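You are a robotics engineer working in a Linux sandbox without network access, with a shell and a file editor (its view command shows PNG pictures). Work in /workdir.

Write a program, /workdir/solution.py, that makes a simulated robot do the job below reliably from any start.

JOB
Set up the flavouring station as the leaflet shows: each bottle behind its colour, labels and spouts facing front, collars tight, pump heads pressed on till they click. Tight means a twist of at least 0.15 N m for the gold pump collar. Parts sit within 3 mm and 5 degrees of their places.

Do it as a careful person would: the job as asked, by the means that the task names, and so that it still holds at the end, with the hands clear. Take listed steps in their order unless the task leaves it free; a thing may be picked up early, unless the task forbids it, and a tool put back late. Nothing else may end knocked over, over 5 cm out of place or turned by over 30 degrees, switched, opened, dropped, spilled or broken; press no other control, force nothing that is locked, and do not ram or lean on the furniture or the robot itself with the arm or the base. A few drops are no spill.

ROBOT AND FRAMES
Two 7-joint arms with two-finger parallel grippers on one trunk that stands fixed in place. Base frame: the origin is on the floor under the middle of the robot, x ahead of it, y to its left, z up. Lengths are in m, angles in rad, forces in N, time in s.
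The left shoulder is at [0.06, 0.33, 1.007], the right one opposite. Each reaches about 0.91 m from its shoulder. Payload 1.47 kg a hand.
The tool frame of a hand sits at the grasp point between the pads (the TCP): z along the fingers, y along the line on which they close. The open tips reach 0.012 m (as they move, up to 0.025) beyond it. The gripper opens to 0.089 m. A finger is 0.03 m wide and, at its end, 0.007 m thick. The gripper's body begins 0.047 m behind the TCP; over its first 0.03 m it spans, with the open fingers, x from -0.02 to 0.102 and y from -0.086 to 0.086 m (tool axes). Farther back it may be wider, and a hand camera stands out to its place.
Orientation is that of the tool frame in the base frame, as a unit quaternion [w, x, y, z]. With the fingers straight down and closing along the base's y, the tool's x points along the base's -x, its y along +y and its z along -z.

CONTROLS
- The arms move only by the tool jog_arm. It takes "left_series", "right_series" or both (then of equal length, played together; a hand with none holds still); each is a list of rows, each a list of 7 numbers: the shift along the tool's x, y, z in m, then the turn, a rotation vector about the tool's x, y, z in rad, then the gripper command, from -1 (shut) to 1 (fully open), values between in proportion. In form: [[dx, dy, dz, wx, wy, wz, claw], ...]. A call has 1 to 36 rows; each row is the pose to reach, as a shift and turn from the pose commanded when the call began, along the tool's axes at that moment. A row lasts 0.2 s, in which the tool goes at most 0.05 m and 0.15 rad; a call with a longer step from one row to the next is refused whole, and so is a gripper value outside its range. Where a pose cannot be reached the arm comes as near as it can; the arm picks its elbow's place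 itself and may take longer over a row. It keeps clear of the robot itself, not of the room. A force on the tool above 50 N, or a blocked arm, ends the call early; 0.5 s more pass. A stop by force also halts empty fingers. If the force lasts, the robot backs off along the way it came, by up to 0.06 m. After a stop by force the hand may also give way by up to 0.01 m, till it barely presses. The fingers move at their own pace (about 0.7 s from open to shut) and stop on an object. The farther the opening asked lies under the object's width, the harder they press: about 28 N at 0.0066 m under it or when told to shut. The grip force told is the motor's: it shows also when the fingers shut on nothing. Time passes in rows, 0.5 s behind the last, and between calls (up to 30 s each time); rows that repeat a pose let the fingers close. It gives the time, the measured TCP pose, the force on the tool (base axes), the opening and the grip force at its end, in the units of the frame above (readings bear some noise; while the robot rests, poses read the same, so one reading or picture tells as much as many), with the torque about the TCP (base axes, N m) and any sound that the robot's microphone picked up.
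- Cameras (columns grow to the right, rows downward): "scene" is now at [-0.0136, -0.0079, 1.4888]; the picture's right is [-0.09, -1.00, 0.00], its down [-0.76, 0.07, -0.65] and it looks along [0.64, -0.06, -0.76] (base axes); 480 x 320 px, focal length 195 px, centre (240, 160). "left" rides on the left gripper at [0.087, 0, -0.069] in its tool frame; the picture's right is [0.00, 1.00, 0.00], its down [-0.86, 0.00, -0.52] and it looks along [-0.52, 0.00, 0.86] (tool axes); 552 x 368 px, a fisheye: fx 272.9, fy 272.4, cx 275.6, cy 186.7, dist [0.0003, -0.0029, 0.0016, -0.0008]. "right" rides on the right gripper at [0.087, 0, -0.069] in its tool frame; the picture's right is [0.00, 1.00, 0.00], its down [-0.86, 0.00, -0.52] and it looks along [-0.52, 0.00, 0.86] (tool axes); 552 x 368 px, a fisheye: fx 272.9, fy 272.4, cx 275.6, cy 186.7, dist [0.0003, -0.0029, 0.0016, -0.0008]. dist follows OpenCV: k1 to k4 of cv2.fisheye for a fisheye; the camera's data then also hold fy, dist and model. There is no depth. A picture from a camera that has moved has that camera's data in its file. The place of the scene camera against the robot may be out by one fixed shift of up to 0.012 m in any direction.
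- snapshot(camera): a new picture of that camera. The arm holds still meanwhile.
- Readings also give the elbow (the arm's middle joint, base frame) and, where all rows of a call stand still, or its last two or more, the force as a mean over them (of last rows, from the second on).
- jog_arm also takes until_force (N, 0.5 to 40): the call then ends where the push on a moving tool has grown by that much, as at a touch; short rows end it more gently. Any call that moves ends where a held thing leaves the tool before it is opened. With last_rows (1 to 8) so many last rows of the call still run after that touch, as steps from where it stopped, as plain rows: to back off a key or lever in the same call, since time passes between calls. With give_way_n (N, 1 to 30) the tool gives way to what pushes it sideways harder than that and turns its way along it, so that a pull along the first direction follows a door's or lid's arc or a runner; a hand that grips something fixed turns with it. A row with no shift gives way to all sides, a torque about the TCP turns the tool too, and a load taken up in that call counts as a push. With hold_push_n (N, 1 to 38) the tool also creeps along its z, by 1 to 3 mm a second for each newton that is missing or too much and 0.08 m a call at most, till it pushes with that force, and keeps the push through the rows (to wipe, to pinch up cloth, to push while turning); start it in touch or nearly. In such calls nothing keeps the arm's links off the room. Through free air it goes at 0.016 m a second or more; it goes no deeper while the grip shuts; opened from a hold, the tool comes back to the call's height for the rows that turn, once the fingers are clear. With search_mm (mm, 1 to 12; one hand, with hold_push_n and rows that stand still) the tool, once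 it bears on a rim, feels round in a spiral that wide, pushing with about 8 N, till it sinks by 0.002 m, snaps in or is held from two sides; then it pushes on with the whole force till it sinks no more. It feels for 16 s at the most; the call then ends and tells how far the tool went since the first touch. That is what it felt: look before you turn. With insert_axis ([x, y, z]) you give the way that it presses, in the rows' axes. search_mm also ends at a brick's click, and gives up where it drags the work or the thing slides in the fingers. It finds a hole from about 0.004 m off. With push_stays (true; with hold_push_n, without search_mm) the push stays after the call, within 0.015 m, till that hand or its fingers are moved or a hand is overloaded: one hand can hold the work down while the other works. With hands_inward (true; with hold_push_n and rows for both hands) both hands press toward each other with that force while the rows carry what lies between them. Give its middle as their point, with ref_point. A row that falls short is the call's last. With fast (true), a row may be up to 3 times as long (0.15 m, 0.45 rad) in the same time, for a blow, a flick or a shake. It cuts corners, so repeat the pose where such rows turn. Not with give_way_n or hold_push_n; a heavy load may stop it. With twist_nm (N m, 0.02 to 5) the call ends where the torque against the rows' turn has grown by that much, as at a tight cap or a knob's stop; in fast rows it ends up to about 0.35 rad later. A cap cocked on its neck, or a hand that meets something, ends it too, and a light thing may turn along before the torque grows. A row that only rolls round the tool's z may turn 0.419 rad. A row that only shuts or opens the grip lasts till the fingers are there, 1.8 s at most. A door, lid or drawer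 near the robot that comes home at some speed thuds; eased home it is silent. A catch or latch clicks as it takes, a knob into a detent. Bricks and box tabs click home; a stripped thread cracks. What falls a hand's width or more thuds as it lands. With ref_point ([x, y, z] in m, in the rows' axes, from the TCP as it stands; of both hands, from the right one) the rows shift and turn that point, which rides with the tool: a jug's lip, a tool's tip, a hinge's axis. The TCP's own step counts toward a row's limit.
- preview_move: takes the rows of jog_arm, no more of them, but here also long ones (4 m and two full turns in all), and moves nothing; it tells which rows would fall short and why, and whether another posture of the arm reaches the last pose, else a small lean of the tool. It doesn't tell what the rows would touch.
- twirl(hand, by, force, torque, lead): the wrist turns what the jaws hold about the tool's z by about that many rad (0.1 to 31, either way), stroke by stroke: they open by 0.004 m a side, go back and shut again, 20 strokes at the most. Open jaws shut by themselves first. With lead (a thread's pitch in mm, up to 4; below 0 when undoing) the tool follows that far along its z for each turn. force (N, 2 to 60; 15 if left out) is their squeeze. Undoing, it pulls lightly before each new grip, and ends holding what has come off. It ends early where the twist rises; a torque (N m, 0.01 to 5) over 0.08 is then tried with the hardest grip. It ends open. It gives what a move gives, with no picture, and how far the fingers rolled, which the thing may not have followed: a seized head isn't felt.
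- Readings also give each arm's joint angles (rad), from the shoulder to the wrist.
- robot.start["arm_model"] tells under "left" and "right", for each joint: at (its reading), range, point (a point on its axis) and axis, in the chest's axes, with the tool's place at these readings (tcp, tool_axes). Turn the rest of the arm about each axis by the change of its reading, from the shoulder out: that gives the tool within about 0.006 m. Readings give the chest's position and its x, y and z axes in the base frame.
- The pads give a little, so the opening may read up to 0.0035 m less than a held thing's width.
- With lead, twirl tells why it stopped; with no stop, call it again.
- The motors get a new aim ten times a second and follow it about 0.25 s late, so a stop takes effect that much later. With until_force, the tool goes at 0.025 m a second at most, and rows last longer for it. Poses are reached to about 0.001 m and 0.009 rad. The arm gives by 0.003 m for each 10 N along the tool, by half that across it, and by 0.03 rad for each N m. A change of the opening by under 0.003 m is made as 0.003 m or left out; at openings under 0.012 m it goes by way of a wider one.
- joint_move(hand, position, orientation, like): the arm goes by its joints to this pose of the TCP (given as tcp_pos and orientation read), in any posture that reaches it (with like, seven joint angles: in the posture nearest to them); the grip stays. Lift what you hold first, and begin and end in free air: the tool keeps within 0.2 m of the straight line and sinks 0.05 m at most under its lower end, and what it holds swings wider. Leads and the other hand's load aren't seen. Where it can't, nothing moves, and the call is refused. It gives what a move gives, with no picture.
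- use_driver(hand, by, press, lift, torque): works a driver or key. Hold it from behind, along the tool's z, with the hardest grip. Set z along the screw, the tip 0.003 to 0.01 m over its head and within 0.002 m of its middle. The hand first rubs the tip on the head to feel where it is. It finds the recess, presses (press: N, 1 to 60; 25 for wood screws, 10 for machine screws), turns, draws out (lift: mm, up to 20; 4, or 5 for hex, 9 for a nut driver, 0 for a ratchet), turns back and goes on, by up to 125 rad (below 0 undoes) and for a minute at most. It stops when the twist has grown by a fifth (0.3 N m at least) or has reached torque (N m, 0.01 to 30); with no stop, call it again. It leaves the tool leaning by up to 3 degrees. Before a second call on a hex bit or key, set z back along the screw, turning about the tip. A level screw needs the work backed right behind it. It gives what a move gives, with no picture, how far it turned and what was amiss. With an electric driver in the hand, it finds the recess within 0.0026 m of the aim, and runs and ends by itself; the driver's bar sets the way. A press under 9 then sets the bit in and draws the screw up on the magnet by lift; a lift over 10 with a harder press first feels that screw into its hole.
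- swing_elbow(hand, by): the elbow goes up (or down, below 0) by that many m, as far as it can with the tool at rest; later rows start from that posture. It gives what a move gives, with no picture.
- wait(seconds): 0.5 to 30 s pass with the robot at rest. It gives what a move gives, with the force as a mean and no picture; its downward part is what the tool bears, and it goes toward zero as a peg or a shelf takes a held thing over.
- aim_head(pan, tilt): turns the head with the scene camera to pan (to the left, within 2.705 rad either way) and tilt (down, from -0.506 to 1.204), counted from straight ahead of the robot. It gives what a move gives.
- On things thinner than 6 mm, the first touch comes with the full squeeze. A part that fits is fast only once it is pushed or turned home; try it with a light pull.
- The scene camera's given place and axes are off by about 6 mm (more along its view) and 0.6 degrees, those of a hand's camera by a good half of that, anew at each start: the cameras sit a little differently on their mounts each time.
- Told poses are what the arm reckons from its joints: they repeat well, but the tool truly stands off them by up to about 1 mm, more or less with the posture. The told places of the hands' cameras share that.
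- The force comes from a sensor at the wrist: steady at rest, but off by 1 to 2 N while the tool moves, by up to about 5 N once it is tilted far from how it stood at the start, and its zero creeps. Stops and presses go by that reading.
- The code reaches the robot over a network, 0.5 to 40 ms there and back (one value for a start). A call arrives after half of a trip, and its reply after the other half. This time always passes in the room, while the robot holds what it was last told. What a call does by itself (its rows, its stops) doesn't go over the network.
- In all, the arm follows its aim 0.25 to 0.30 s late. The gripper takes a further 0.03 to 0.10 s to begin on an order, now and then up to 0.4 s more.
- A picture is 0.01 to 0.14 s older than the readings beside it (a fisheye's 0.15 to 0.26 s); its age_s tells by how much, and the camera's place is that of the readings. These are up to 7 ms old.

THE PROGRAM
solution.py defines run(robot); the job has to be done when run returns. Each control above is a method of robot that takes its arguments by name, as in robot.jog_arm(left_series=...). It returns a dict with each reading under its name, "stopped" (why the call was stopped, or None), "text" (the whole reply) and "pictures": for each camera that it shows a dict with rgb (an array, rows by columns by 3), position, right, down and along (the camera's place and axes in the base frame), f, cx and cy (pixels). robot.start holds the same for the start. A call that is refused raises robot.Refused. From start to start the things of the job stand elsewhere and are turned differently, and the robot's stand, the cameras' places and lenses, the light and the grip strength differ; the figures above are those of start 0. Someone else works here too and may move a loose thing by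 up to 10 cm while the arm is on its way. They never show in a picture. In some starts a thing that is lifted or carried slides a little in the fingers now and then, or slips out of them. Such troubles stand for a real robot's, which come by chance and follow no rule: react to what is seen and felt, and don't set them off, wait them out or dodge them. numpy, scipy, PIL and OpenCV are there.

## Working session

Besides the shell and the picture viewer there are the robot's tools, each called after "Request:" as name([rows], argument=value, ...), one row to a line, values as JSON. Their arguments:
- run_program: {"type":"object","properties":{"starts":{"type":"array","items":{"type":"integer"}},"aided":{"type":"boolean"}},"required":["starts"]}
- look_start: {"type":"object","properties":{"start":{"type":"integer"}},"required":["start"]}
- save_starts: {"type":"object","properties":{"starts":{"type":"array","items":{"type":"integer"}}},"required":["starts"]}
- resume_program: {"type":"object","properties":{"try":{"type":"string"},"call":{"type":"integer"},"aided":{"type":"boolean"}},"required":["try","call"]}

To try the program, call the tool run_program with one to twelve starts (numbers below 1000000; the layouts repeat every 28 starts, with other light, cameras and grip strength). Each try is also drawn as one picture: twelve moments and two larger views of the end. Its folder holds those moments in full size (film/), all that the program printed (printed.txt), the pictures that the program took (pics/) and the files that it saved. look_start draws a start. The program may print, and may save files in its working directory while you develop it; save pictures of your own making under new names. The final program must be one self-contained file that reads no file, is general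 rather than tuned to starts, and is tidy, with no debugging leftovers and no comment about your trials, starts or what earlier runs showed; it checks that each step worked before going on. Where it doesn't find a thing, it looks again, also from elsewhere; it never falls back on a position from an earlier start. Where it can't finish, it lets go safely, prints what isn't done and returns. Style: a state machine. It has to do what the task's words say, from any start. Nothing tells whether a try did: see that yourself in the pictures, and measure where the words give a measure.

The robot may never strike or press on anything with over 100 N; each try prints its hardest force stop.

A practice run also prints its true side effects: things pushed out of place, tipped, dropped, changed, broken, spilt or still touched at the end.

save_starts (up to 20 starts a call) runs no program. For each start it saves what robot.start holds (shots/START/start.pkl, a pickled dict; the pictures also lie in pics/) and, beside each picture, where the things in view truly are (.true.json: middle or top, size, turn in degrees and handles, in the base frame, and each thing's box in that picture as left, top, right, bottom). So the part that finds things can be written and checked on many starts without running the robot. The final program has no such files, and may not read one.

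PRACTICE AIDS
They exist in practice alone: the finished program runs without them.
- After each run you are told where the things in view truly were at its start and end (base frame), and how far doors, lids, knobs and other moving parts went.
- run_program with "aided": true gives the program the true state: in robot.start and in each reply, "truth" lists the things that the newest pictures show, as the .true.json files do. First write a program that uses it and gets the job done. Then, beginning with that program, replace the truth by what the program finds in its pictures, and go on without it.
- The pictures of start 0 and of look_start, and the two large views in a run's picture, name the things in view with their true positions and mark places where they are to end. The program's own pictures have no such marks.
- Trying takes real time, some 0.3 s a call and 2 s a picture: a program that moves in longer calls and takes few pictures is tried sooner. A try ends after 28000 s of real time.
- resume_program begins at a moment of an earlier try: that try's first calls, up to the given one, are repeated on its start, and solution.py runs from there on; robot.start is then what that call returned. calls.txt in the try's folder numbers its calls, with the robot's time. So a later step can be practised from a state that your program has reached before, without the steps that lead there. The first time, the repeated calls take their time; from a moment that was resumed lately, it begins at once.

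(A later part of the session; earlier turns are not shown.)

```bash
cd /workdir && cat src/p4_arm.py src/p5_plan.py
```

```text
# ---------------------------------------------------------------- moving

FULL_OPENING = 0.0888
SHUT = 0.0
MOST_ROWS = 36
AWKWARD = np.array([0, 0, 2, 0, 2, 0, 0.5])    # how much each joint's turn from zero spoils a posture


class Trouble(Exception):
    """Something did not go as planned."""


def tool_axes(yaw, tilt):
    """Fingers leaning from straight down toward the yaw, with the camera above them."""
    return turn(z=yaw) @ turn(y=-tilt) @ np.diag([1.0, -1.0, -1.0])


def ahead(tool):
    """The level direction in which a tool leans."""
    return np.cross(UP, tool[:3, 1])


def tilt_of(tool):
    return np.arccos(-tool[2, 2])


def between(start, goal, shares):
    whole = Rotation.from_matrix(goal[:3, :3] @ start[:3, :3].T).as_rotvec()
    return [pose(start[:3, 3] + share * (goal[:3, 3] - start[:3, 3]), turn(*share * whole) @ start[:3, :3])
            for share in shares]


class Chain:
    """An arm's joints and links."""

    def __init__(self, model, chest):
        self.at, self.axes = np.array(model["at"]), unit(np.array(model["axis"]))
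        self.points, self.ranges = np.add(model["point"], chest), np.array(model["range"])
        self.end = pose(np.add(model["tcp"], chest), Rotation.from_matrix(np.transpose(model["tool_axes"])).as_matrix())

    def forward(self, joints):
        """The tool's pose, and how it moves with each joint."""
        frame, points, axes = np.eye(4), [], []
        for point, axis, angle in zip(self.points, self.axes, joints - self.at):
            points.append(carry(frame, point))
            axes.append(frame[:3, :3] @ axis)
            bend = turn(*axis * angle)
            frame = frame @ pose(point - bend @ point, bend)
        tool = frame @ self.end
        return tool, np.hstack([np.cross(axes, tool[:3, 3] - points), axes]).T

    def solve(self, goal, joints, wanted, weights):
        """From the joints given, the posture for a tool pose that is nearest to the wanted one."""
        for round_ in range(40):
            tool, slopes = self.forward(joints)
            miss = np.r_[goal[:3, 3] - tool[:3, 3], unscrew(goal @ inverse(tool))[3:]]
            scale = np.array([300, 300, 300, 100, 100, 100])
            rows = np.vstack([scale[:, None] * slopes, np.diag(weights), np.eye(7)])
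            step = np.linalg.lstsq(rows, np.r_[scale * miss, weights * (wanted - joints), np.zeros(7)], rcond=None)[0]
            joints = joints + step / max(np.abs(step).max() / 0.3, 1)
            if np.abs(step).max() < 0.002:
                break
        return joints

    def bearing(self, tool):
        return np.arctan2(*(tool[:3, 3] - self.points[0])[1::-1])

    def squared(self, tool):
        """The pose turned about the upright till the tool leans straight away from the shoulder."""
        return pose(tool[:3, 3], tool_axes(self.bearing(tool), tilt_of(tool)))

    def posture(self, goal):
        """The joint angles for a tool pose that keep the elbow up and the wrist straight."""
        joints = np.array([self.bearing(goal) * self.axes[0, 2], 0.4, 0, 1.9, 0, 0.3, 0])
        for stop in between(self.squared(goal), goal, (0, 0.25, 0.6, 1)):
            joints = self.solve(stop, joints, np.zeros(7), AWKWARD)
        return joints

    def agility(self, joints):
        """Near zero in those postures in which the joints have to race to move the tool."""
        slopes = self.forward(joints)[1]
        return np.linalg.svd(np.vstack([4 * slopes[:3], slopes[3:]]), compute_uv=False)[-1]

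    def leeway(self, joints):
        """The least angle that a joint has left to turn."""
        return min((joints - self.ranges[:, 0]).min(), (self.ranges[:, 1] - joints).min())

    def hops(self, start, goal, splits=4):
        """Postures on the way to another, so close together that the tool keeps to the straight line.
        None if there are no such."""
        shares = (0.5, 0.25, 0.75)
        wanted = between(self.forward(start)[0], self.forward(goal)[0], shares)
        strays = [unscrew(inverse(frame) @ self.forward(start + share * (goal - start))[0])
                  for frame, share in zip(wanted, shares)]
        if np.linalg.norm(np.multiply(strays, [1, 1, 1, 0.1, 0.1, 0.05]), axis=1).max() < 9 * MM:
            return [goal]
        if splits == 0:
            return None
        middle = (start + goal) / 2
        middle = self.solve(wanted[0], middle, middle, np.ones(7))
        first = self.hops(start, middle, splits - 1)
        second = first and self.hops(middle, goal, splits - 1)
        return second and first + second

    def way(self, start, goal):
        """Postures that take the tool straight to a pose, or None.
        If need be, the tool leans straight away from the shoulder meanwhile."""
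        for stops in ([], [self.squared(self.forward(start)[0]), self.squared(goal)]):
            postures = [start] + [self.posture(stop) for stop in stops + [goal]]
            legs = [self.hops(a, b) for a, b in zip(postures, postures[1:])]
            if all(legs):
                return sum(legs, [])
        return None


class Arm:
    def __init__(self, robot, name):
        self.robot, self.name = robot, name
        self.side = 1 if name == "left" else -1
        self.chain = Chain(robot.start["arm_model"][name], robot.start["chest position"])
        self.shoulder = self.chain.points[0]
        self.home = pose([0.42, self.side * 0.38, 1.08], tool_axes(0, 25 * DEG))
        self.read(robot.start)
        self.aim, self.asked = self.tool, FULL_OPENING
        self.mounts_told = []
        self.mount_error = np.eye(4)
        self.handicap = 0        # grows with each setback in a step, so that the other arm gets its turn
        self.note_mount(robot.start["pictures"][name])

    def read(self, reply):
        w, x, y, z = reply[f"{self.name}_orientation"]
        self.tool = pose(reply[f"{self.name}_tcp_pos"], Rotation.from_quat([x, y, z, w]).as_matrix())
        self.opening = reply[f"{self.name}_opening"]
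        self.force = np.array(reply[f"{self.name}_wrist_force"])
        self.torque = np.array(reply[f"{self.name}_ft_torque"])
        self.joints = np.array(reply[f"{self.name}_joint angles"])
        self.clicked = any(sound in str(reply.get("heard")) for sound in ("snap", "click"))

    def note_mount(self, picture):
        self.mounts_told.append(unscrew(inverse(self.tool) @ camera_pose(picture)))
        self.mount_told = screw(np.median(self.mounts_told, axis=0))

    @property
    def mount(self):
        return self.mount_told @ self.mount_error

    def snapshot(self):
        """Rests a moment first, as a picture is older than the pose told with it."""
        self.play([self.aim])
        picture = self.robot.snapshot(camera=self.name)["pictures"][self.name]
        self.note_mount(picture)
        return picture

    def view(self, picture=None):
        return View(picture or self.snapshot(), self.mount_told, self.mount, round(self.opening, 4))

    def facing(self, target, away, aside=0.0):
        """The tool pose from which the camera looks at a point; the farther the point, the more the tool leans."""
        tilt = np.interp(np.linalg.norm((target - self.shoulder)[:2]), (0.42, 0.6, 0.8), (20, 33, 46)) * DEG
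        axes = tool_axes(self.chain.bearing(pose(target)) + aside, tilt)
        return pose(target - axes @ carry(self.mount, [0, 0, away]), axes)

    def slack(self, tool):
        """How much reach is left at a pose."""
        wrist = tool[:3, 3] - 0.2468 * tool[:3, 2] - self.shoulder
        along = wrist @ tool[:3, 2]
        across = np.sqrt(max(wrist @ wrist - along ** 2, 0))
        return min(0.649 - np.hypot(along, across - 0.076), np.linalg.norm(wrist) - 0.26)

    def drawn_in(self, tool):
        """The pose, moved as far toward the shoulder as it takes to be within reach."""
        inward = unit((self.shoulder - tool[:3, 3]) * (1, 1, 0))
        options = (shifted(tool, way * MM * inward) for way in range(0, 120, 5))
        return next((option for option in options if self.slack(option) > 5 * MM), tool)

    def play(self, frames, openings=None, **options):
        """Runs rows of tool poses and openings; gives the reason if they were cut short."""
        openings = openings or [self.asked] * len(frames)
        for first in range(0, len(frames), MOST_ROWS):
            chunk = list(zip(frames, openings))[first:first + MOST_ROWS]
            rows = [[*map(float, unscrew(inverse(self.aim) @ frame)), min(2 * opening / FULL_OPENING - 1, 1)]
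                    for frame, opening in chunk]
            reply = self.robot.jog_arm(**{f"{self.name}_series": rows}, **options)
            self.read(reply)
            self.aim, self.asked = chunk[-1]
            if reply["stopped"] or not options and distance(self.aim, self.tool) > 15 * MM:
                self.aim = self.tool
            if reply["stopped"]:
                return reply["stopped"]
        return None

    def path(self, goals, pace):
        frames, start = [], self.aim
        for goal in goals:
            move = unscrew(inverse(start) @ goal)
            count = int(1.3 * max(np.linalg.norm(move[:3]) / pace, np.linalg.norm(move[3:]) / 0.14)) + 1
            even = np.arange(1, count + 1) / count
            frames += between(start, goal, even - 0.3 * np.sin(2 * np.pi * even) / (2 * np.pi)) + [goal]
            start = goal
        return frames

    def miss(self, goal):
        """How far, and by what angle, the tool is from a pose."""
        return np.linalg.norm(unscrew(inverse(goal) @ self.tool).reshape(2, 3), axis=1)

    def go(self, *goals, opening=None, pace=0.03, within=3 * MM):
        """Moves a short way through free air by way of the goals, and corrects its aim by the readings."""
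        frames = self.path(goals, pace) + [goals[-1]]
        for _ in range(3):
            stop = self.play(frames, [self.asked if opening is None else opening] * len(frames))
            if stop:
                raise Trouble(f"the {self.name} hand was stopped: {stop}")
            way, angle = self.miss(goals[-1])
            self.aim = between(self.aim, self.tool, [0.5 if way < 2.5 * MM else 1])[0]
            if way < within and angle < 6 * within:
                return
            frames = self.path(goals[-1:], pace)
        if way > 3 * MM or angle > 2 * DEG:
            raise Trouble(f"the {self.name} hand does not reach its goal")

    def feel(self, goals, force, step):
        """Moves by way of the goals till it meets something; tells whether it did."""
        frames = []
        for start, goal in zip([self.aim, *goals], goals):
            way, angle = np.linalg.norm(unscrew(inverse(start) @ goal).reshape(2, 3), axis=1)
            count = int(max(way, 0.1 * angle) / step) + 1
            frames += between(start, goal, np.arange(1, count + 1) / count)
        return self.play(frames, until_force=force) is not None

    def lower(self, by, force, step):
        return self.feel([shifted(self.aim, -by * UP)], force, step)

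    def ease(self):
        """Takes the pressure off what the tool has been pressed down on."""
        self.play(self.path([shifted(self.aim, (self.tool[2, 3] - self.aim[2, 3]) * UP)], 0.01))

    def rest(self):
        """The force on the tool as it stands still."""
        self.play([self.aim] * 3)
        return self.force

    def nudge(self, direction, most, force=1.3):
        """Shifts the tool in tiny steps, resting after each, till it bears lightly on something.
        Gives how many mm it went, or None if it met nothing."""
        start, idle = self.aim, self.rest()
        for way in np.arange(0.7, most, 0.7):
            self.play([shifted(start, way * MM * direction)] * 4)
            if (idle - self.force) @ direction > force:
                return way
        return None

    def fingers(self, opening):
        self.play([self.aim] * 2, [opening] * 2)

    def hop(self, goal, joints):
        x, y, z, w = map(float, Rotation.from_matrix(goal[:3, :3]).as_quat())
        reply = self.robot.joint_move(hand=self.name, position=goal[:3, 3].tolist(), orientation=[w, x, y, z],
                                      like=joints.tolist())
        self.read(reply)
        self.aim = self.tool if reply["stopped"] else goal
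        if reply["stopped"]:
            raise Trouble(f"the {self.name} hand was stopped: {reply['stopped']}")

    def glide(self, *goals):
        """Moves a long way through free air by way of the goals, in postures of its own choice."""
        for goal in goals:
            postures = self.chain.way(self.joints, goal)
            try:
                for joints in postures or []:
                    self.hop(goal if joints is postures[-1] else self.chain.forward(joints)[0], joints)
            except self.robot.Refused:
                postures = None
            if not postures:
                self.go(goal)


# ---------------------------------------------------------------- planning

TILTS = np.arange(5, 51, 5) * DEG
BEST_TILT = 18 * DEG
YAWS = np.arange(-75, 76, 5) * DEG
IMPOSSIBLE = 1e4
CLASP_PLAY = 14          # mm by which the fingers open wider than a clasp


def possible(option):
    return option[0] < IMPOSSIBLE


def skew(kind, frame):
    """How far an upright part is turned from the way it is to face."""
    period = np.pi if kind.corner else 2 * np.pi
    return (heading(frame) + period / 2) % period - period / 2 if kind.yaws else 0.0


def grip_pose(kind, yaw, tilt):
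    """The tool's pose in the frame of the part that it grips, with the part well inside the pads' edges."""
    axes, inset = tool_axes(yaw, tilt), min(10, 3 / np.sin(tilt))
    pinch = np.add(kind.pinch, inset * np.sin(tilt) * UP) * MM
    return pose(pinch - axes @ [(inset - 15) * MM, 0, finger_tip(kind.width * MM)], axes)


def pinch_point(kind, frame):
    return carry(frame, np.multiply(kind.pinch, MM))


def lookout(arm, kind, frame, direction):
    """The pose from which a hand looks at a part along a level direction, as steeply as suits the arm."""
    back, up, tilt = kind.standoff
    point, yaw = pinch_point(kind, frame), np.arctan2(direction[1], direction[0])
    plain = shifted(pose(point, tool_axes(yaw, tilt * DEG)), (up * UP - back * turn(z=yaw)[:, 0]) * MM) @ pose((0, 0, -0.02))
    options = [(angle, pivot(point, turn(*plain[:3, 1] * angle * DEG)) @ plain) for angle in (0, 7, 14, 21, -7, -14, -21)]
    return min(options, key=lambda option: (option[0] / 7) ** 2 + stretch(arm, option[1]) + folding(arm, option[1]))[1]


def room(tool, opening, obstacles):
    """How near the hand comes to the obstacle points."""
    return gaps([(hand_shape(opening), np.eye(4))], carry(inverse(tool), obstacles)).min()


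def stretch(arm, tool):
    """The cost of a tool pose that leaves little reach."""
    slack = arm.slack(tool) / MM
    return max(35 - slack, 0) ** 2 / 20 + IMPOSSIBLE * (slack < 6)


def folding(arm, tool):
    """The cost of a tool pose at which the elbow is folded far."""
    return (max(arm.chain.posture(tool)[3] - 2.65, 0) * 25) ** 2


def stiffness(arm, tool):
    """The cost of a tool pose, and of the last of the way down to it, at which the joints move the tool badly."""
    postures = [arm.chain.posture(shifted(tool, height * UP)) for height in (0, 0.05)]
    agility, leeway = (min(map(measure, postures)) for measure in (arm.chain.agility, arm.chain.leeway))
    return (max(0.16 - agility, 0) * 40) ** 2 + folding(arm, tool) + IMPOSSIBLE * (leeway < 0.05)


def strain(arm, tool, opening, obstacles):
    """The cost of a tool pose: little reach left, little room round the hand, a wrist turned far aside,
    or an arm across the robot's chest."""
    cost = max(stretch(arm, tool), stretch(arm, shifted(tool, 0.08 * UP)))
    if cost > IMPOSSIBLE:
        return IMPOSSIBLE
    gap = room(tool, opening * MM, obstacles) / MM
    natural = unit((tool[:3, 3] - arm.shoulder) * (1, 1, 0))
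    across = max(-arm.side * tool[1, 3] / MM, 0)
    return cost + max(8 - gap, 0) ** 2 + IMPOSSIBLE * (gap < -4) + 10 * (1 - natural @ ahead(tool)) + (across / 50) ** 2


def near(obstacles, point):
    """Those obstacle points that a hand could meet as its finger tips come down to a point."""
    points = obstacles[np.linalg.norm(obstacles - point, axis=1) < 0.32]
    points = np.vstack([points - drop * UP for drop in (0, 0.02, 0.04)])
    return np.vstack([points[points[:, 2] > point[2] + 2 * MM], point - UP])


def choose_grip(arms, kind, frame, seat, obstacles):
    """Chooses the arm, the tool's pose at the part, and its pose with the part in its place."""
    round_part, round_seat = (near(obstacles, pinch_point(kind, place)) for place in (frame, seat))
    leans = [pivot(np.multiply(kind.pinch, MM), turn(y=-angle * DEG)) for angle in kind.leans]
    options = []
    for arm in arms:
        for tilt in TILTS:
            grips = [grip_pose(kind, yaw, tilt) for yaw in (np.multiply(kind.yaws, DEG) if kind.yaws else YAWS)]
            takes = [min(((strain(arm, frame @ leaning @ grip, kind.opening, round_part) + 10 * lean(leaning), leaning @ grip)
                          for leaning in leans), key=by_first) for grip in grips]
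            puts = [(strain(arm, seat @ grip, kind.opening, round_seat), grip) for grip in grips]
            if kind.yaws:
                take, put = min(zip(takes, puts), key=lambda pair: pair[0][0] + pair[1][0])
            else:
                take, put = min(takes, key=by_first), min(puts, key=by_first)
            cost = take[0] + put[0] + ((tilt - BEST_TILT) / (8 * DEG)) ** 2 + arm.handicap
            if cost < IMPOSSIBLE:
                options.append((cost + stiffness(arm, frame @ take[1]) + stiffness(arm, seat @ put[1]), arm, take[1], put[1]))
    if not options:
        raise Trouble(f"no hand gets at both the {kind.name} and its place")
    return min(options, key=by_first)[1:]


def in_the_way(kind, frame, width):
    """Whether a part, given in the tool frame, meets the gripper's body or has a wider piece between the pads."""
    points = cloud([(kind.solids, frame)])
    x, y, z = points.T / MM
    bulges = kind is PUMP and ((np.abs(x) < 16) & (np.abs(y) > width / 2 + 2) & (z < finger_tip(width * MM) / MM)).any()
    return bulges or HAND_BODY[0].gaps(points).min() < 2 * MM


def clasp_poses(kind, frame, table):
    """Yields the ways in which level pads can take a part as it lies: a cost, the tool's pose, the width,
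    and the pose that the part takes on as they shut."""
    for clasp in kind.clasps:
        ends = carry(frame, np.multiply(clasp, MM))
        point, across, width = ends.mean(0), unit(ends[1] - ends[0]), round(np.linalg.norm(ends[1] - ends[0]) / MM)
        if abs(across[2]) > 0.45:
            continue
        settled, tip = pivot(point, swing(across, unit(across * (1, 1, 0)))) @ frame, finger_tip(width * MM)
        floor = point[2] - 6 * MM if kind.corner else foot(kind.solids, frame)
        for side, tilt, aside in product((-90, 90), range(-25, 66, 10), (-9, -5, 0, 5, 9)):
            axes = tool_axes(np.arctan2(across[1], across[0]) + side * DEG, tilt * DEG)
            tool = pose(point, axes) @ pose((aside * MM, 0, 13 * MM - tip))
            tool = tool @ pose((0, 0, min(foot(finger_shape(width * MM), tool) - floor, 0) / np.cos(tilt * DEG)))
            x, _, z = carry(inverse(tool), ends).T
            margin = min(0.015 - np.abs(x).max(), tip - z.max()) / MM
            headroom = (foot(HAND_BODY, tool) - table) / MM
            if margin > 2 and headroom > 5 and not in_the_way(kind, inverse(tool) @ settled, width):
                cost = max(8 - margin, 0) ** 2 + (max(28 - headroom, 0) / 4) ** 2 + (across[2] / 0.1) ** 2
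                yield cost, tool, width, settled


def landing_tilt(kind, in_hand, width):
    """The cost and the tilt of the tool at which a held part is upright, or else as near to that as it can rest.
    A squat part rights itself from a fair slant."""
    low, high = bounds(kind.solids, np.eye(4))
    slant, options = min((high - low)[:2].min() / high[2], 1) * 8 * DEG, []
    for tilt in np.arange(-50, 91, 2.5) * DEG:
        tool = pose(axes=tool_axes(0, tilt))
        quarters = round(lean(tool @ in_hand) / (90 * DEG))
        low, high = bounds(kind.solids, tool @ in_hand)
        fall = low[2] - min(foot(finger_shape(width * MM), tool), foot(HAND_BODY, tool) - 12 * MM, low[2])
        cost = (IMPOSSIBLE if kind.corner else 200) * quarters + (quarters == 1) * (high - low)[2] / MM * 3
        cost += ((lean(tool @ in_hand) - quarters * 90 * DEG) / slant) ** 2 + (fall / (3 * MM)) ** 2
        options.append((cost + ((tilt - BEST_TILT) / (25 * DEG)) ** 2, tilt, fall))
    return min(options)


def landings(kind, in_hand, tilt, fall, bench, seat):
    """Yields costs and tool poses at which a held part comes down on the bench, facing front if it is upright.
    An upright pump cannot stand there, and comes down in its place."""
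    for yaw in np.arange(-180, 180, 10) * DEG:
        tool = pose(axes=tool_axes(yaw, tilt))
        frame = tool @ in_hand
        low, high = bounds(kind.solids, frame)
        upright = lean(frame) < 45 * DEG
        shift = seat[:3, 3] - frame[:3, 3] if upright and kind is PUMP else bench - np.r_[(low + high)[:2] / 2, low[2] - fall]
        yield upright * min((skew(kind, frame) / (10 * DEG)) ** 2, 100), shifted(tool, shift)


def choose_regrasp(arms, kind, frame, bench, seat, obstacles, tried):
    """Chooses how to take a part that lies anyhow and set it down better, in a way that has not been tried yet:
    the arm, the tool's poses for both, the width, and the part's pose once it is gripped."""
    takes, options = [], []
    round_part, round_landing = (near(obstacles, point) for point in (
        np.r_[frame[:2, 3], foot(kind.solids, frame)], pinch_point(kind, seat) if kind is PUMP else bench))
    for cost, take, width, settled in clasp_poses(kind, frame, bench[2]):
        cost += 40 * sum(distance(take, other) < 0.03 and angle_between(take, other) < 25 * DEG for other in tried)
        firsts = [(cost + strain(arm, take, width + CLASP_PLAY, round_part) + arm.handicap, arm) for arm in arms]
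        if min(firsts, key=by_first)[0] < IMPOSSIBLE:
            second, *landing = landing_tilt(kind, inverse(take) @ settled, width)
            takes += [(first + second, arm, take, landing, width, settled) for first, arm in firsts]
    judged = ((cost + stiffness(arm, take), arm, take, *rest) for cost, arm, take, *rest in sorted(takes, key=by_first))
    for first, arm, take, landing, width, settled in islice(filter(possible, judged), 50):
        options += [(first + second + strain(arm, land, width + CLASP_PLAY, round_landing), arm, take, land, width, settled)
                    for second, land in landings(kind, inverse(take) @ settled, *landing, bench, seat)]
    judged = ((cost + stiffness(arm, land), arm, take, land, *rest)
              for cost, arm, take, land, *rest in filter(possible, sorted(options, key=by_first)))
    best = min(islice(filter(possible, judged), 40), key=by_first, default=None)
    if best is None:
        raise Trouble(f"no hand gets at the {kind.name} as it lies")
    return best[1:]


def choose_stroke(arms, collar, obstacles):
    """Chooses the arm that is to turn a collar, the tool's pose as a stroke begins, and the stroke's angle."""
    points = near(obstacles, pinch_point(COLLAR, collar))
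    options = []
    for tilt in TILTS:
        grips = [grip_pose(COLLAR, yaw, tilt) for yaw in YAWS]
        rooms = [room(collar @ grip, COLLAR.opening * MM, points) for grip in grips]
        for arm in arms:
            margins = np.minimum(rooms, [arm.slack(shifted(collar @ grip, 0.06 * UP)) / 6 for grip in grips])
            for index in np.flatnonzero(margins > 0):
                margins[index] = min(margins[index], (arm.chain.agility(arm.chain.posture(collar @ grips[index])) - 0.14) / 10)
            for low in range(len(YAWS)):
                for high in range(low + 4, min(low + 21, len(YAWS))):
                    worth = 20 * min(margins[low:high + 1].min() / MM, 4) + high - low - 20 * abs(tilt - BEST_TILT) - arm.handicap / 2
                    options.append((worth, arm, grips[high], YAWS[high] - YAWS[low]))
    return max(options, key=by_first)[1:]


def route(start, goal, body, obstacles, floor):
    """The stops on the lowest of a few ways from one tool pose to another: up, across and down.
    The body is given as points in the tool frame."""
    cell, origin = 5 * MM, np.array([0.0, -1.0])
    heights = np.full((240, 400), floor, np.float32)

    def cells(points):
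        return tuple(np.clip((points[:, :2] - origin) / cell, 0, np.subtract(heights.shape, 1)).astype(int).T)
    np.maximum.at(heights, cells(obstacles), obstacles[:, 2])
    heights = cv2.dilate(heights, cv2.getStructuringElement(cv2.MORPH_ELLIPSE, (7, 7)))
    (x0, y0, z0), (x1, y1, z1) = start[:3, 3], goal[:3, 3]
    options = []
    for lane in (None, *(min(x0, x1) - back for back in (0, 0.06, 0.09, 0.12))):
        corners = [] if lane is None else [pose((lane, y0, z0), start[:3, :3]), pose((lane, y1, z1), goal[:3, :3])]
        stops = [start, *corners, goal]
        height, length = min(z0, z1), 0
        for a, b in zip(stops, stops[1:]):
            length += distance(a, b)
            count = int(max(distance(a, b), 0.1 * angle_between(a, b)) / 0.015) + 3
            for frame in between(a, b, np.linspace(0, 1, count)):
                points = carry(frame, body)
                height = max(height, frame[2, 3] + (heights[cells(points)] - points[:, 2]).max() + 12 * MM)
        options.append((height + 0.15 * length, [shifted(stop, max(height - stop[2, 3], 0) * UP) for stop in stops]))
    stops = [start] + min(options, key=by_first)[1] + [goal]
    return [b for a, b in zip(stops, stops[1:-1]) if distance(a, b) > 2 * MM and distance(b, goal) > 2 * MM]
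```

```bash
cd /workdir && sed -n 1,380p src/p6_job.py
```

```text
# ---------------------------------------------------------------- the job

TABLE_GUESS = 0.75
SETS = (PUMP, COLLAR, HEAD)
STEPS = [(PAN, None), (GRATE, None), *((BOTTLES[colour], colour) for colour in POCKETS),
         *((PUMP, colour) for colour in reversed(POCKETS)), *product((COLLAR, HEAD), POCKETS)]
ZONES = [(-110, 0), (-100, 300), (-100, -300)]    # these cover the table before and beside the stand
BENCH = (-140, 0)    # a free spot before the stand
LANES = {PUMP: -105, COLLAR: -140, HEAD: -140}    # x at which these are carried along before the stand
PROBES = [(0, 0), (-2.5, 0), (2.5, 0), (0, 2), (0, -2), (-5, 0), (5, 0), (-8, 0), (8, 0)]    # mm along and across the pads
SIDE_HOLD = 50       # mm above its place at which fingers that hold a pump by its body meet the bottle
SLIDE = 16 * MM      # how far a carried part may slide down in the fingers unnoticed
MOST_SETBACKS = 14
TIGHT = 0.24


@dataclass(eq=False)
class Part:
    kind: Kind
    frame: np.ndarray
    mounted: bool = False     # a collar or head that sits on its bottle but is not fast yet
    turned: float = 0.0       # how far a collar has been screwed on
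    touched: bool = False     # so it may no longer stand upright


def title(step):
    kind, colour = step
    return f"{kind.name} on the {colour} bottle" if kind in SETS else kind.name


class Station:
    """The state machine. Each state is a method that gives the next state."""

    def __init__(self, robot):
        self.robot = robot
        self.arms = [Arm(robot, name) for name in ("left", "right")]
        self.stand = None        # the stand's pose, as last seen
        self.layout = None       # and as first seen
        self.loose = []          # parts that have been seen waiting
        self.done = []           # steps that are finished
        self.part = None         # the part being worked on
        self.in_hand = None      # its pose in the tool frame while it is held
        self.grip = None         # the tool's pose at the part as it takes it
        self.put = None          # and as it puts it in its place
        self.stroke = None       # the angle by which the hand turns a collar at a time
        self.target = None       # the pose in which the part is to be let go
        self.width = None        # between the pads as they hold the part (mm)
        self.opening = None      # of the fingers as they come and go (mm)
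        self.home = None         # how far above its place it may be let go (mm)
        self.refuge = None       # the tool's pose at which the part can be set down instead
        self.last = None         # where a part that is being sought was last
        self.setbacks = 0        # in this step
        self.balks = 0           # setbacks since a part was last lifted
        self.tried = []          # tool poses in which a strayed part has been taken in this step

    def run(self):
        state = self.find_stand
        while state:
            try:
                state = state()
            except (Trouble, self.robot.Refused) as trouble:
                print(f"{state.__name__}: {trouble}")
                self.setbacks += 1
                self.balks += 1
                state = self.recover if self.setbacks <= MOST_SETBACKS else self.give_up

    # -- what is where

    @property
    def step(self):
        return next((step for step in STEPS if step not in self.done), None)

    def seat(self, step, fast=True):
        """A part's place; a collar or head that is not fast yet sits higher."""
        kind, colour = step
        sunk = {COLLAR: THREAD_LENGTH, HEAD: HEAD_TRAVEL}.get(kind, 0) * fast
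        return self.stand @ pose((kind.seat[0] * MM, POCKETS.get(colour, 0) * MM, kind.seat[1] * MM - sunk))

    def scene(self, *but):
        """The solids that are known, with their poses, but for the parts, steps and shapes given."""
        things = [(STAND, STAND, self.stand)]
        things += [(step, HOLLOW_PAN if step[0] is PAN else step[0].solids, self.seat(step)) for step in self.done]
        things += [(part, part.kind.solids, self.held if part is self.part and self.holding else part.frame)
                   for part in self.loose]
        return [(solids, frame) for thing, solids, frame in things if thing not in but]

    @property
    def holding(self):
        return self.in_hand is not None

    @property
    def held(self):
        return self.arm.tool @ self.in_hand

    def missing(self, kind):
        """How many parts of a kind are still needed but not known."""
        return sum(step[0] is kind and step not in self.done for step in STEPS) - len(self.waiting(kind))

    def waiting(self, kind):
        return [part for part in self.loose if part.kind is kind]

    def on_table(self, points):
        x, y, _ = carry(inverse(self.layout), points).T
        return (x > -0.25) & (x < 0.12) & (np.abs(y) < 0.56)

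    def zone(self, place):
        return carry(self.layout, np.r_[place, 0] * MM)

    @property
    def bench(self):
        return self.stand @ pose(np.r_[BENCH, 0] * MM)

    def height(self):
        """How far the held part is above its place."""
        return self.held[2, 3] - self.target[2, 3]

    # -- getting about

    def travel(self, goal):
        """Takes the working hand, and what it holds, over everything to a pose."""
        arm = self.arm
        body = [(hand_shape(round(arm.opening, 3)), np.eye(4))]
        if self.holding:
            body.append((self.part.kind.solids, self.in_hand @ pose(-SLIDE * UP)))
            obstacles, floor = cloud(self.scene(self.part)), 0.02
        else:
            obstacles, floor = cloud(self.scene()), 0.16 if (PUMP, "blue") not in self.done else 0.06
        if angle_between(arm.aim, goal) > (115 if max(tilt_of(arm.aim), tilt_of(goal)) < 60 * DEG else 30) * DEG:
            floor = 0.2    # room for the hand to swing round
        stops = route(arm.aim, goal, cloud(body), obstacles, self.stand[2, 3] + floor)
        arm.glide(*map(arm.drawn_in, stops), goal)

    def take_arm(self, arm):
        if arm is not self.arm:
            self.park()
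        self.arm = arm

    def park(self):
        if distance(self.arm.aim, self.arm.home) > 0.01:
            self.travel(self.arm.home)

    # -- looking

    def recognise(self, view, kind, frame, radius, others):
        """Settles a waiting part near a pose; gives how sure that is, and the pose."""
        turns = np.arange(-4, 4.1, 1 if kind.corner else 4) * DEG if kind.yaws else [0]
        middle = np.multiply(kind.pinch, MM) * UP
        if kind is GRATE:
            frame = sweep(view, kind.afar, frame, radius, 2 * MM, turns, others)[1]
            frame = sweep(view, kind.solids, frame, 8 * MM, MM, turns, others)[1]
            spread = (3, 3, 5, 3, 8, 3)
            frame = fit([view], kind.solids, frame, spread, others, middle=middle)[1]
            return max((fit([view], kind.solids, frame @ pose((0, bars * 8 * MM, 0)), spread, others, (2, 2, 2), middle)
                        for bars in range(-2, 3)), key=by_first)
        frame = sweep(view, kind.solids, frame, radius, 2 * MM, turns, others)[1]
        return fit([view], kind.solids, frame, (3, 3, 0.5, 0.1, 0.1, 4 if kind.yaws else 0.01), others, middle=middle)

    def spot(self, view, kind, centre):
        """Notes the parts of a kind that a picture shows round a point."""
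        centre = np.r_[centre[:2], self.stand[2, 3] + kind.rests * MM]
        yaws = ((-15, 15) if kind is GRATE else (0,)) if kind.yaws else ()
        taken = [self.seat(step) for step in self.done if step[0] is kind]
        found = [self.recognise(view, kind, frame, 4 * MM, [])
                 for frame in search(view, kind.afar or kind.solids, centre, 0.21, yaws, 7 if kind in SETS else 4)
                 if self.on_table(frame[:3, 3]) and all(distance(frame, seat) > 0.045 for seat in taken)]
        for share, frame in sorted(found, key=by_first, reverse=True):
            if share > 0.6 and self.missing(kind) and all(distance(frame, part.frame) > 0.022 for part in self.waiting(kind)):
                self.loose.append(Part(kind, frame))

    def look_at(self, centre, away=0.34, shift=(0, 0, 0)):
        """A picture of a point from above, or from as far toward a shifted place as the arm and the room allow."""
        arm, obstacles = self.arm, cloud(self.scene())
        tools = (shifted(arm.facing(centre, away + more), np.multiply(shift, share * MM))
                 for more in (0, 0.03, 0.06, 0.1) for share in (1, 0.7, 0.4, 0))
        self.travel(next((tool for tool in tools if arm.slack(tool) > 10 * MM and room(tool, FULL_OPENING, obstacles) > 12 * MM),
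                         arm.facing(centre, 0.34)))
        arm.fingers(FULL_OPENING)
        return arm.view()

    def survey(self, centre, kinds):
        """Looks round a point for the missing parts of some kinds, from two places if need be."""
        self.take_arm(self.arms[0 if centre[1] > 0 else 1])
        for shift in ((-120 * kinds[0].is_bottle, 0, 0), (-40, -110 * self.arm.side, 0)):
            if any(map(self.missing, kinds)):
                view = self.look_at(centre, shift=shift)
                for kind in filter(self.missing, kinds):
                    self.spot(view, kind, centre)

    def look_twice(self, kind, centre, away):
        """Two pictures of a point from different sides. A bottle's colour shows only at a slant."""
        self.take_arm(self.arms[0 if centre[1] > 0 else 1])
        axes = turn(z=self.arm.chain.bearing(pose(centre))) * away / MM
        sides = ((-0.3, 0.5), (-0.3, -0.5)) if kind.is_bottle else ((-0.25, 0.25), (0, -0.25))
        return [self.look_at(centre, away, axes @ (forward, aside * self.arm.side, 0)) for forward, aside in sides]

    def suspects(self, kind, last):
        """Yields, look by look, the points at which a strayed part may lie."""
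        seat, table, patch = self.seat(self.step, fast=False), self.stand[2, 3], kind.patch[2] * MM * UP
        if np.linalg.norm(last - seat[:3, 3]) < 0.06:
            yield [carry(seat, patch)]
        across = np.arange(-0.2, 0.2, 0.3 * kind.patch[1] * MM)
        for away, centre in product((0.32, 0.25), [np.r_[last[:2], table], *map(self.zone, ZONES)]):
            views, points = self.look_twice(kind, centre, away), []
            if kind.corner or kind.is_bottle:
                yaws, most = (range(-90, 90, 30), 2) if kind.corner else (range(-180, 180, 30), 6)
                frames = search(views[0], kind.afar or kind.solids, centre + 2 * MM * UP, 0.21, yaws, most)
                points += [carry(frame, patch) for frame in frames if likeness(views, kind, frame, self.scene()) > 0.35]
            if not kind.corner:
                grid = centre + lattice(across, across, np.arange(0.008, 0.14, 0.6 * kind.patch[1] * MM))
                points += find_patches(views, kind, grid[self.on_table(grid)], self.scene(), 4)
            yield filter(self.on_table, points)

    def inspect(self, kind, point):
        """A close look from two sides at what lies at a point: how sure it is that this is a part, and its pose."""
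        low, high = bounds(kind.solids, np.eye(4))
        views = self.look_twice(kind, point, 0.17 + 0.55 * (high - low).max())
        share, frame = find_pose(views, kind, point, self.scene(), self.stand[2, 3])
        return share * self.on_table(carry(frame, kind.patch[2] * MM * UP)), frame

    def search_stand(self, view, centre):
        found = [fit([view], STAND, frame, (8, 8, 0.5 if self.layout is not None else 15, 0.1, 0.1, 4), reaches=(8, 5, 3, 2))
                 for frame in search(view, STAND, centre, 0.2, (0,), 3)]
        return max(found, key=by_first, default=(0, None))

    def see_stand(self, view):
        """How sure it is that the stand is about where it was, and its pose in a picture."""
        return fit([view], STAND, self.stand, (2, 2, 0.5, 0.02, 0.02, 1), self.scene(STAND))

    def note_stand(self, frame):
        self.stand = pose(np.r_[frame[:2, 3], self.stand[2, 3]], turn(z=heading(frame)))

    def check_stand(self):
        """Looks at the stand from the front, and searches for it if it has been moved."""
        view = self.look_at(carry(self.stand, (-0.02, 0, 0.02)), 0.3)
        share, frame = self.see_stand(view)
        if share < 0.6:
            share, frame = self.search_stand(view, self.stand[:3, 3])
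        if share > 0.7 and distance(frame, self.stand) > 2 * MM:
            self.note_stand(frame)

    def see_target(self, view):
        """Finds the part's place on the thing that takes it, which has some play of its own."""
        kind, colour = self.step
        self.target = self.seat(self.step, fast=False)
        if kind in (GRATE, COLLAR, HEAD):
            host = (PAN, None) if kind is GRATE else (PUMP, colour)
            spread, middle = ((1, 1, 0.3, 0.1, 0.1, 0.4), (0, 0, 0)) if kind is GRATE else ((1, 1, 0.3, 0.1, 0.1, 0.01), (0, 0, 0.13))
            share, frame = fit([view], host[0].solids, self.seat(host), spread, self.scene(host), middle=middle)
            if share > 0.5:
                self.target = pose(np.r_[frame[:2, 3], self.target[2, 3]], turn(z=heading(frame)))

    # -- states

    def find_stand(self):
        for arm in self.arms:
            arm.go(shifted(arm.aim, max(1.1 - arm.aim[2, 3], 0) * UP))
            arm.hop(arm.home, arm.chain.posture(arm.home))
        for x, y, side in ((0.68, 0, 0), (0.68, 0, 1), (0.62, 0.25, 0), (0.62, -0.25, 1)):
            self.arm = arm = self.arms[side]
            centre = np.array([x, y, TABLE_GUESS])
            arm.glide(arm.facing(centre, 0.38))
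            share, frame = self.search_stand(arm.view(), centre)
            if share > 0.6:
                self.stand = pose(frame[:3, 3], turn(z=heading(frame)))
                return self.calibrate
            arm.glide(arm.home)
        raise Trouble("the stand is nowhere to be seen")

    def calibrate(self):
        """Finds how the cameras sit on the hands, from the fingers and from the stand seen from several sides."""
        shots = []
        for arm in sorted(self.arms, key=lambda arm: arm is not self.arm):
            self.take_arm(arm)
            pictures = []
            for aside in (-32, 0, 32):
                arm.glide(arm.facing(carry(self.stand, (-0.02, 0, 0.02)), 0.3, aside * DEG))
                pictures.append(arm.snapshot())
            arm.mount_error = np.eye(4)
            arm.mount_error = fit_fingers([arm.view(picture).with_fingers() for picture in pictures], arm.mount)
            shots += [(self.arms.index(arm), arm.view(picture)) for picture in pictures]
        sights = []
        for number, (side, view) in enumerate(shots):
            def seen(x, side=side, view=view):
                return inverse(view.camera @ screw(x[6 * side:6 * side + 6]))

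            def stand(x, seen=seen, slot=16 + 3 * number):
                return seen(x) @ shifted(self.stand @ screw([*x[12:15], 0, 0, x[15]]), x[slot:slot + 3])
            sights += [(view, STAND, stand, []),
                       (view.with_fingers(), finger_shape(view.opening), lambda x, seen=seen, view=view: seen(x) @ view.tool, [])]
        spread = ([3 * MM] * 3 + [0.35 * DEG] * 3) * 2 + [10 * MM] * 3 + [2 * DEG] + [0.5 * MM] * 3 * len(shots)
        x, shares = refine(sights, spread, (10, 7, 5, 3, 2, 2))
        if min(shares[::2]) < 0.55:
            raise Trouble("the pictures of the stand do not agree")
        for side, arm in enumerate(self.arms):
            arm.mount_error = arm.mount_error @ screw(x[6 * side:6 * side + 6])
        self.layout = self.stand = self.stand @ screw([*x[12:15], 0, 0, x[15]])
        for kinds in sorted((list(BOTTLES.values()), [COLLAR, HEAD], [PUMP]), key=lambda kinds: -kinds[0].zone[1] * self.arm.side):
            self.survey(self.zone(kinds[0].zone), kinds)
        return self.choose

    def choose(self):
        """Picks the part for the next step of the leaflet, looking for it first if need be."""
        self.part = None
        if self.step is None:
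            return self.finish
        kind = self.step[0]
        if not self.waiting(kind):
            self.survey(self.zone(kind.zone), [kind])
        if not self.waiting(kind):
            raise Trouble(f"no {kind.name} stands ready")
        self.part = max(self.waiting(kind), key=lambda part: (part.mounted, part.touched, -distance(part.frame, self.bench)))
        self.width, self.opening, self.home = kind.width, kind.opening, kind.home
        return self.push if self.part.mounted and kind is HEAD else self.locate

    def locate(self):
        """Chooses a grip and has a close look at the part from a little way off."""
        part, kind = self.part, self.part.kind
        if not kind.yaws:
            part.frame = pose(part.frame[:3, 3])
        if part.mounted:
            own = [step for step in self.done if step[1] == self.step[1]]
            arm, self.grip, self.stroke = choose_stroke(self.arms, self.seat(self.step), cloud(self.scene(part, *own)))
        else:
            arm, self.grip, self.put = choose_grip(self.arms, kind, part.frame, self.seat(self.step), cloud(self.scene(part)))
        self.take_arm(arm)
        self.travel(lookout(arm, kind, part.frame, ahead(part.frame @ self.grip)))
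        arm.fingers(FULL_OPENING if kind is PAN else kind.opening * MM)
        share, frame = self.recognise(arm.view(), kind, part.frame, (4 if kind is PAN else 10) * MM, self.scene(part))
        if share > 0.55:
            part.frame = frame
        elif share < 0.35 or not part.mounted:
            part.mounted = False
            raise Trouble(f"the {kind.name} is not where it was")
        return self.close_in

    def close_in(self):
        """Goes to just above the part and makes sure that it is still there."""
        arm, part, kind = self.arm, self.part, self.part.kind
        if kind is PAN:
            arm.fingers(kind.opening * MM)
        top = bounds(kind.solids, part.frame)[1][2] - pinch_point(kind, part.frame)[2]
        arm.glide(shifted(part.frame @ self.grip, (top + (32 if part.mounted else 12) * MM) * UP))
        view, others = arm.view(), self.scene(part)
        if in_sight(view, kind.solids, part.frame, others):
            spread, middle = (2, 2, 0.05, 0.1, 0.1, 1 if kind.yaws else 0.01), np.multiply(kind.pinch, MM) * UP
            fits = [fit([view], solids, part.frame, spread, others, (6, 4, 3, 2), middle) for solids in (kind.solids, kind.detail) if solids]
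            if max(fits, key=by_first)[0] < max(kind.sure - 0.1 * self.balks, 0.35) and not part.mounted:
                raise Trouble(f"the {kind.name} has been moved")
            if fits[0][0] > 0.65 and kind is not GRATE:
                part.frame = fits[0][1]
        return self.grasp

    def grasp(self):
        arm, part, kind = self.arm, self.part, self.part.kind
        tool, part.touched = part.frame @ self.grip, True
        arm.go(shifted(tool, (arm.aim[2, 3] - tool[2, 3] - 4 * MM) * UP), within=MM)
        if arm.lower(arm.aim[2, 3] - tool[2, 3], 6, 4 * MM) and arm.tool[2, 3] > tool[2, 3] + 3 * MM:
            raise Trouble(f"the fingers met something on the way to the {kind.name}")
        if part.mounted:
            return self.tighten
        arm.fingers(SHUT)
        self.check_hold()
        between_pads = carry(inverse(arm.tool), pinch_point(kind, part.frame)) * (1, 0, 1)
        self.in_hand = pose(between_pads, self.put[:3, :3].T) @ pose(np.multiply(kind.pinch, -MM))
        self.refuge = tool if kind is PUMP else self.bench @ inverse(self.in_hand)
        self.lift(kind.lift)
        return self.bring

    def lift(self, way):
        self.arm.go(shifted(self.arm.aim, 8 * MM * UP), shifted(self.arm.aim, np.multiply(way, MM)), pace=0.015)
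        self.check_hold()
        self.balks = 0

    def holds_well(self):
        return max(self.width - 4.5, 1) < self.arm.opening / MM < self.width + 3

    def check_hold(self):
```

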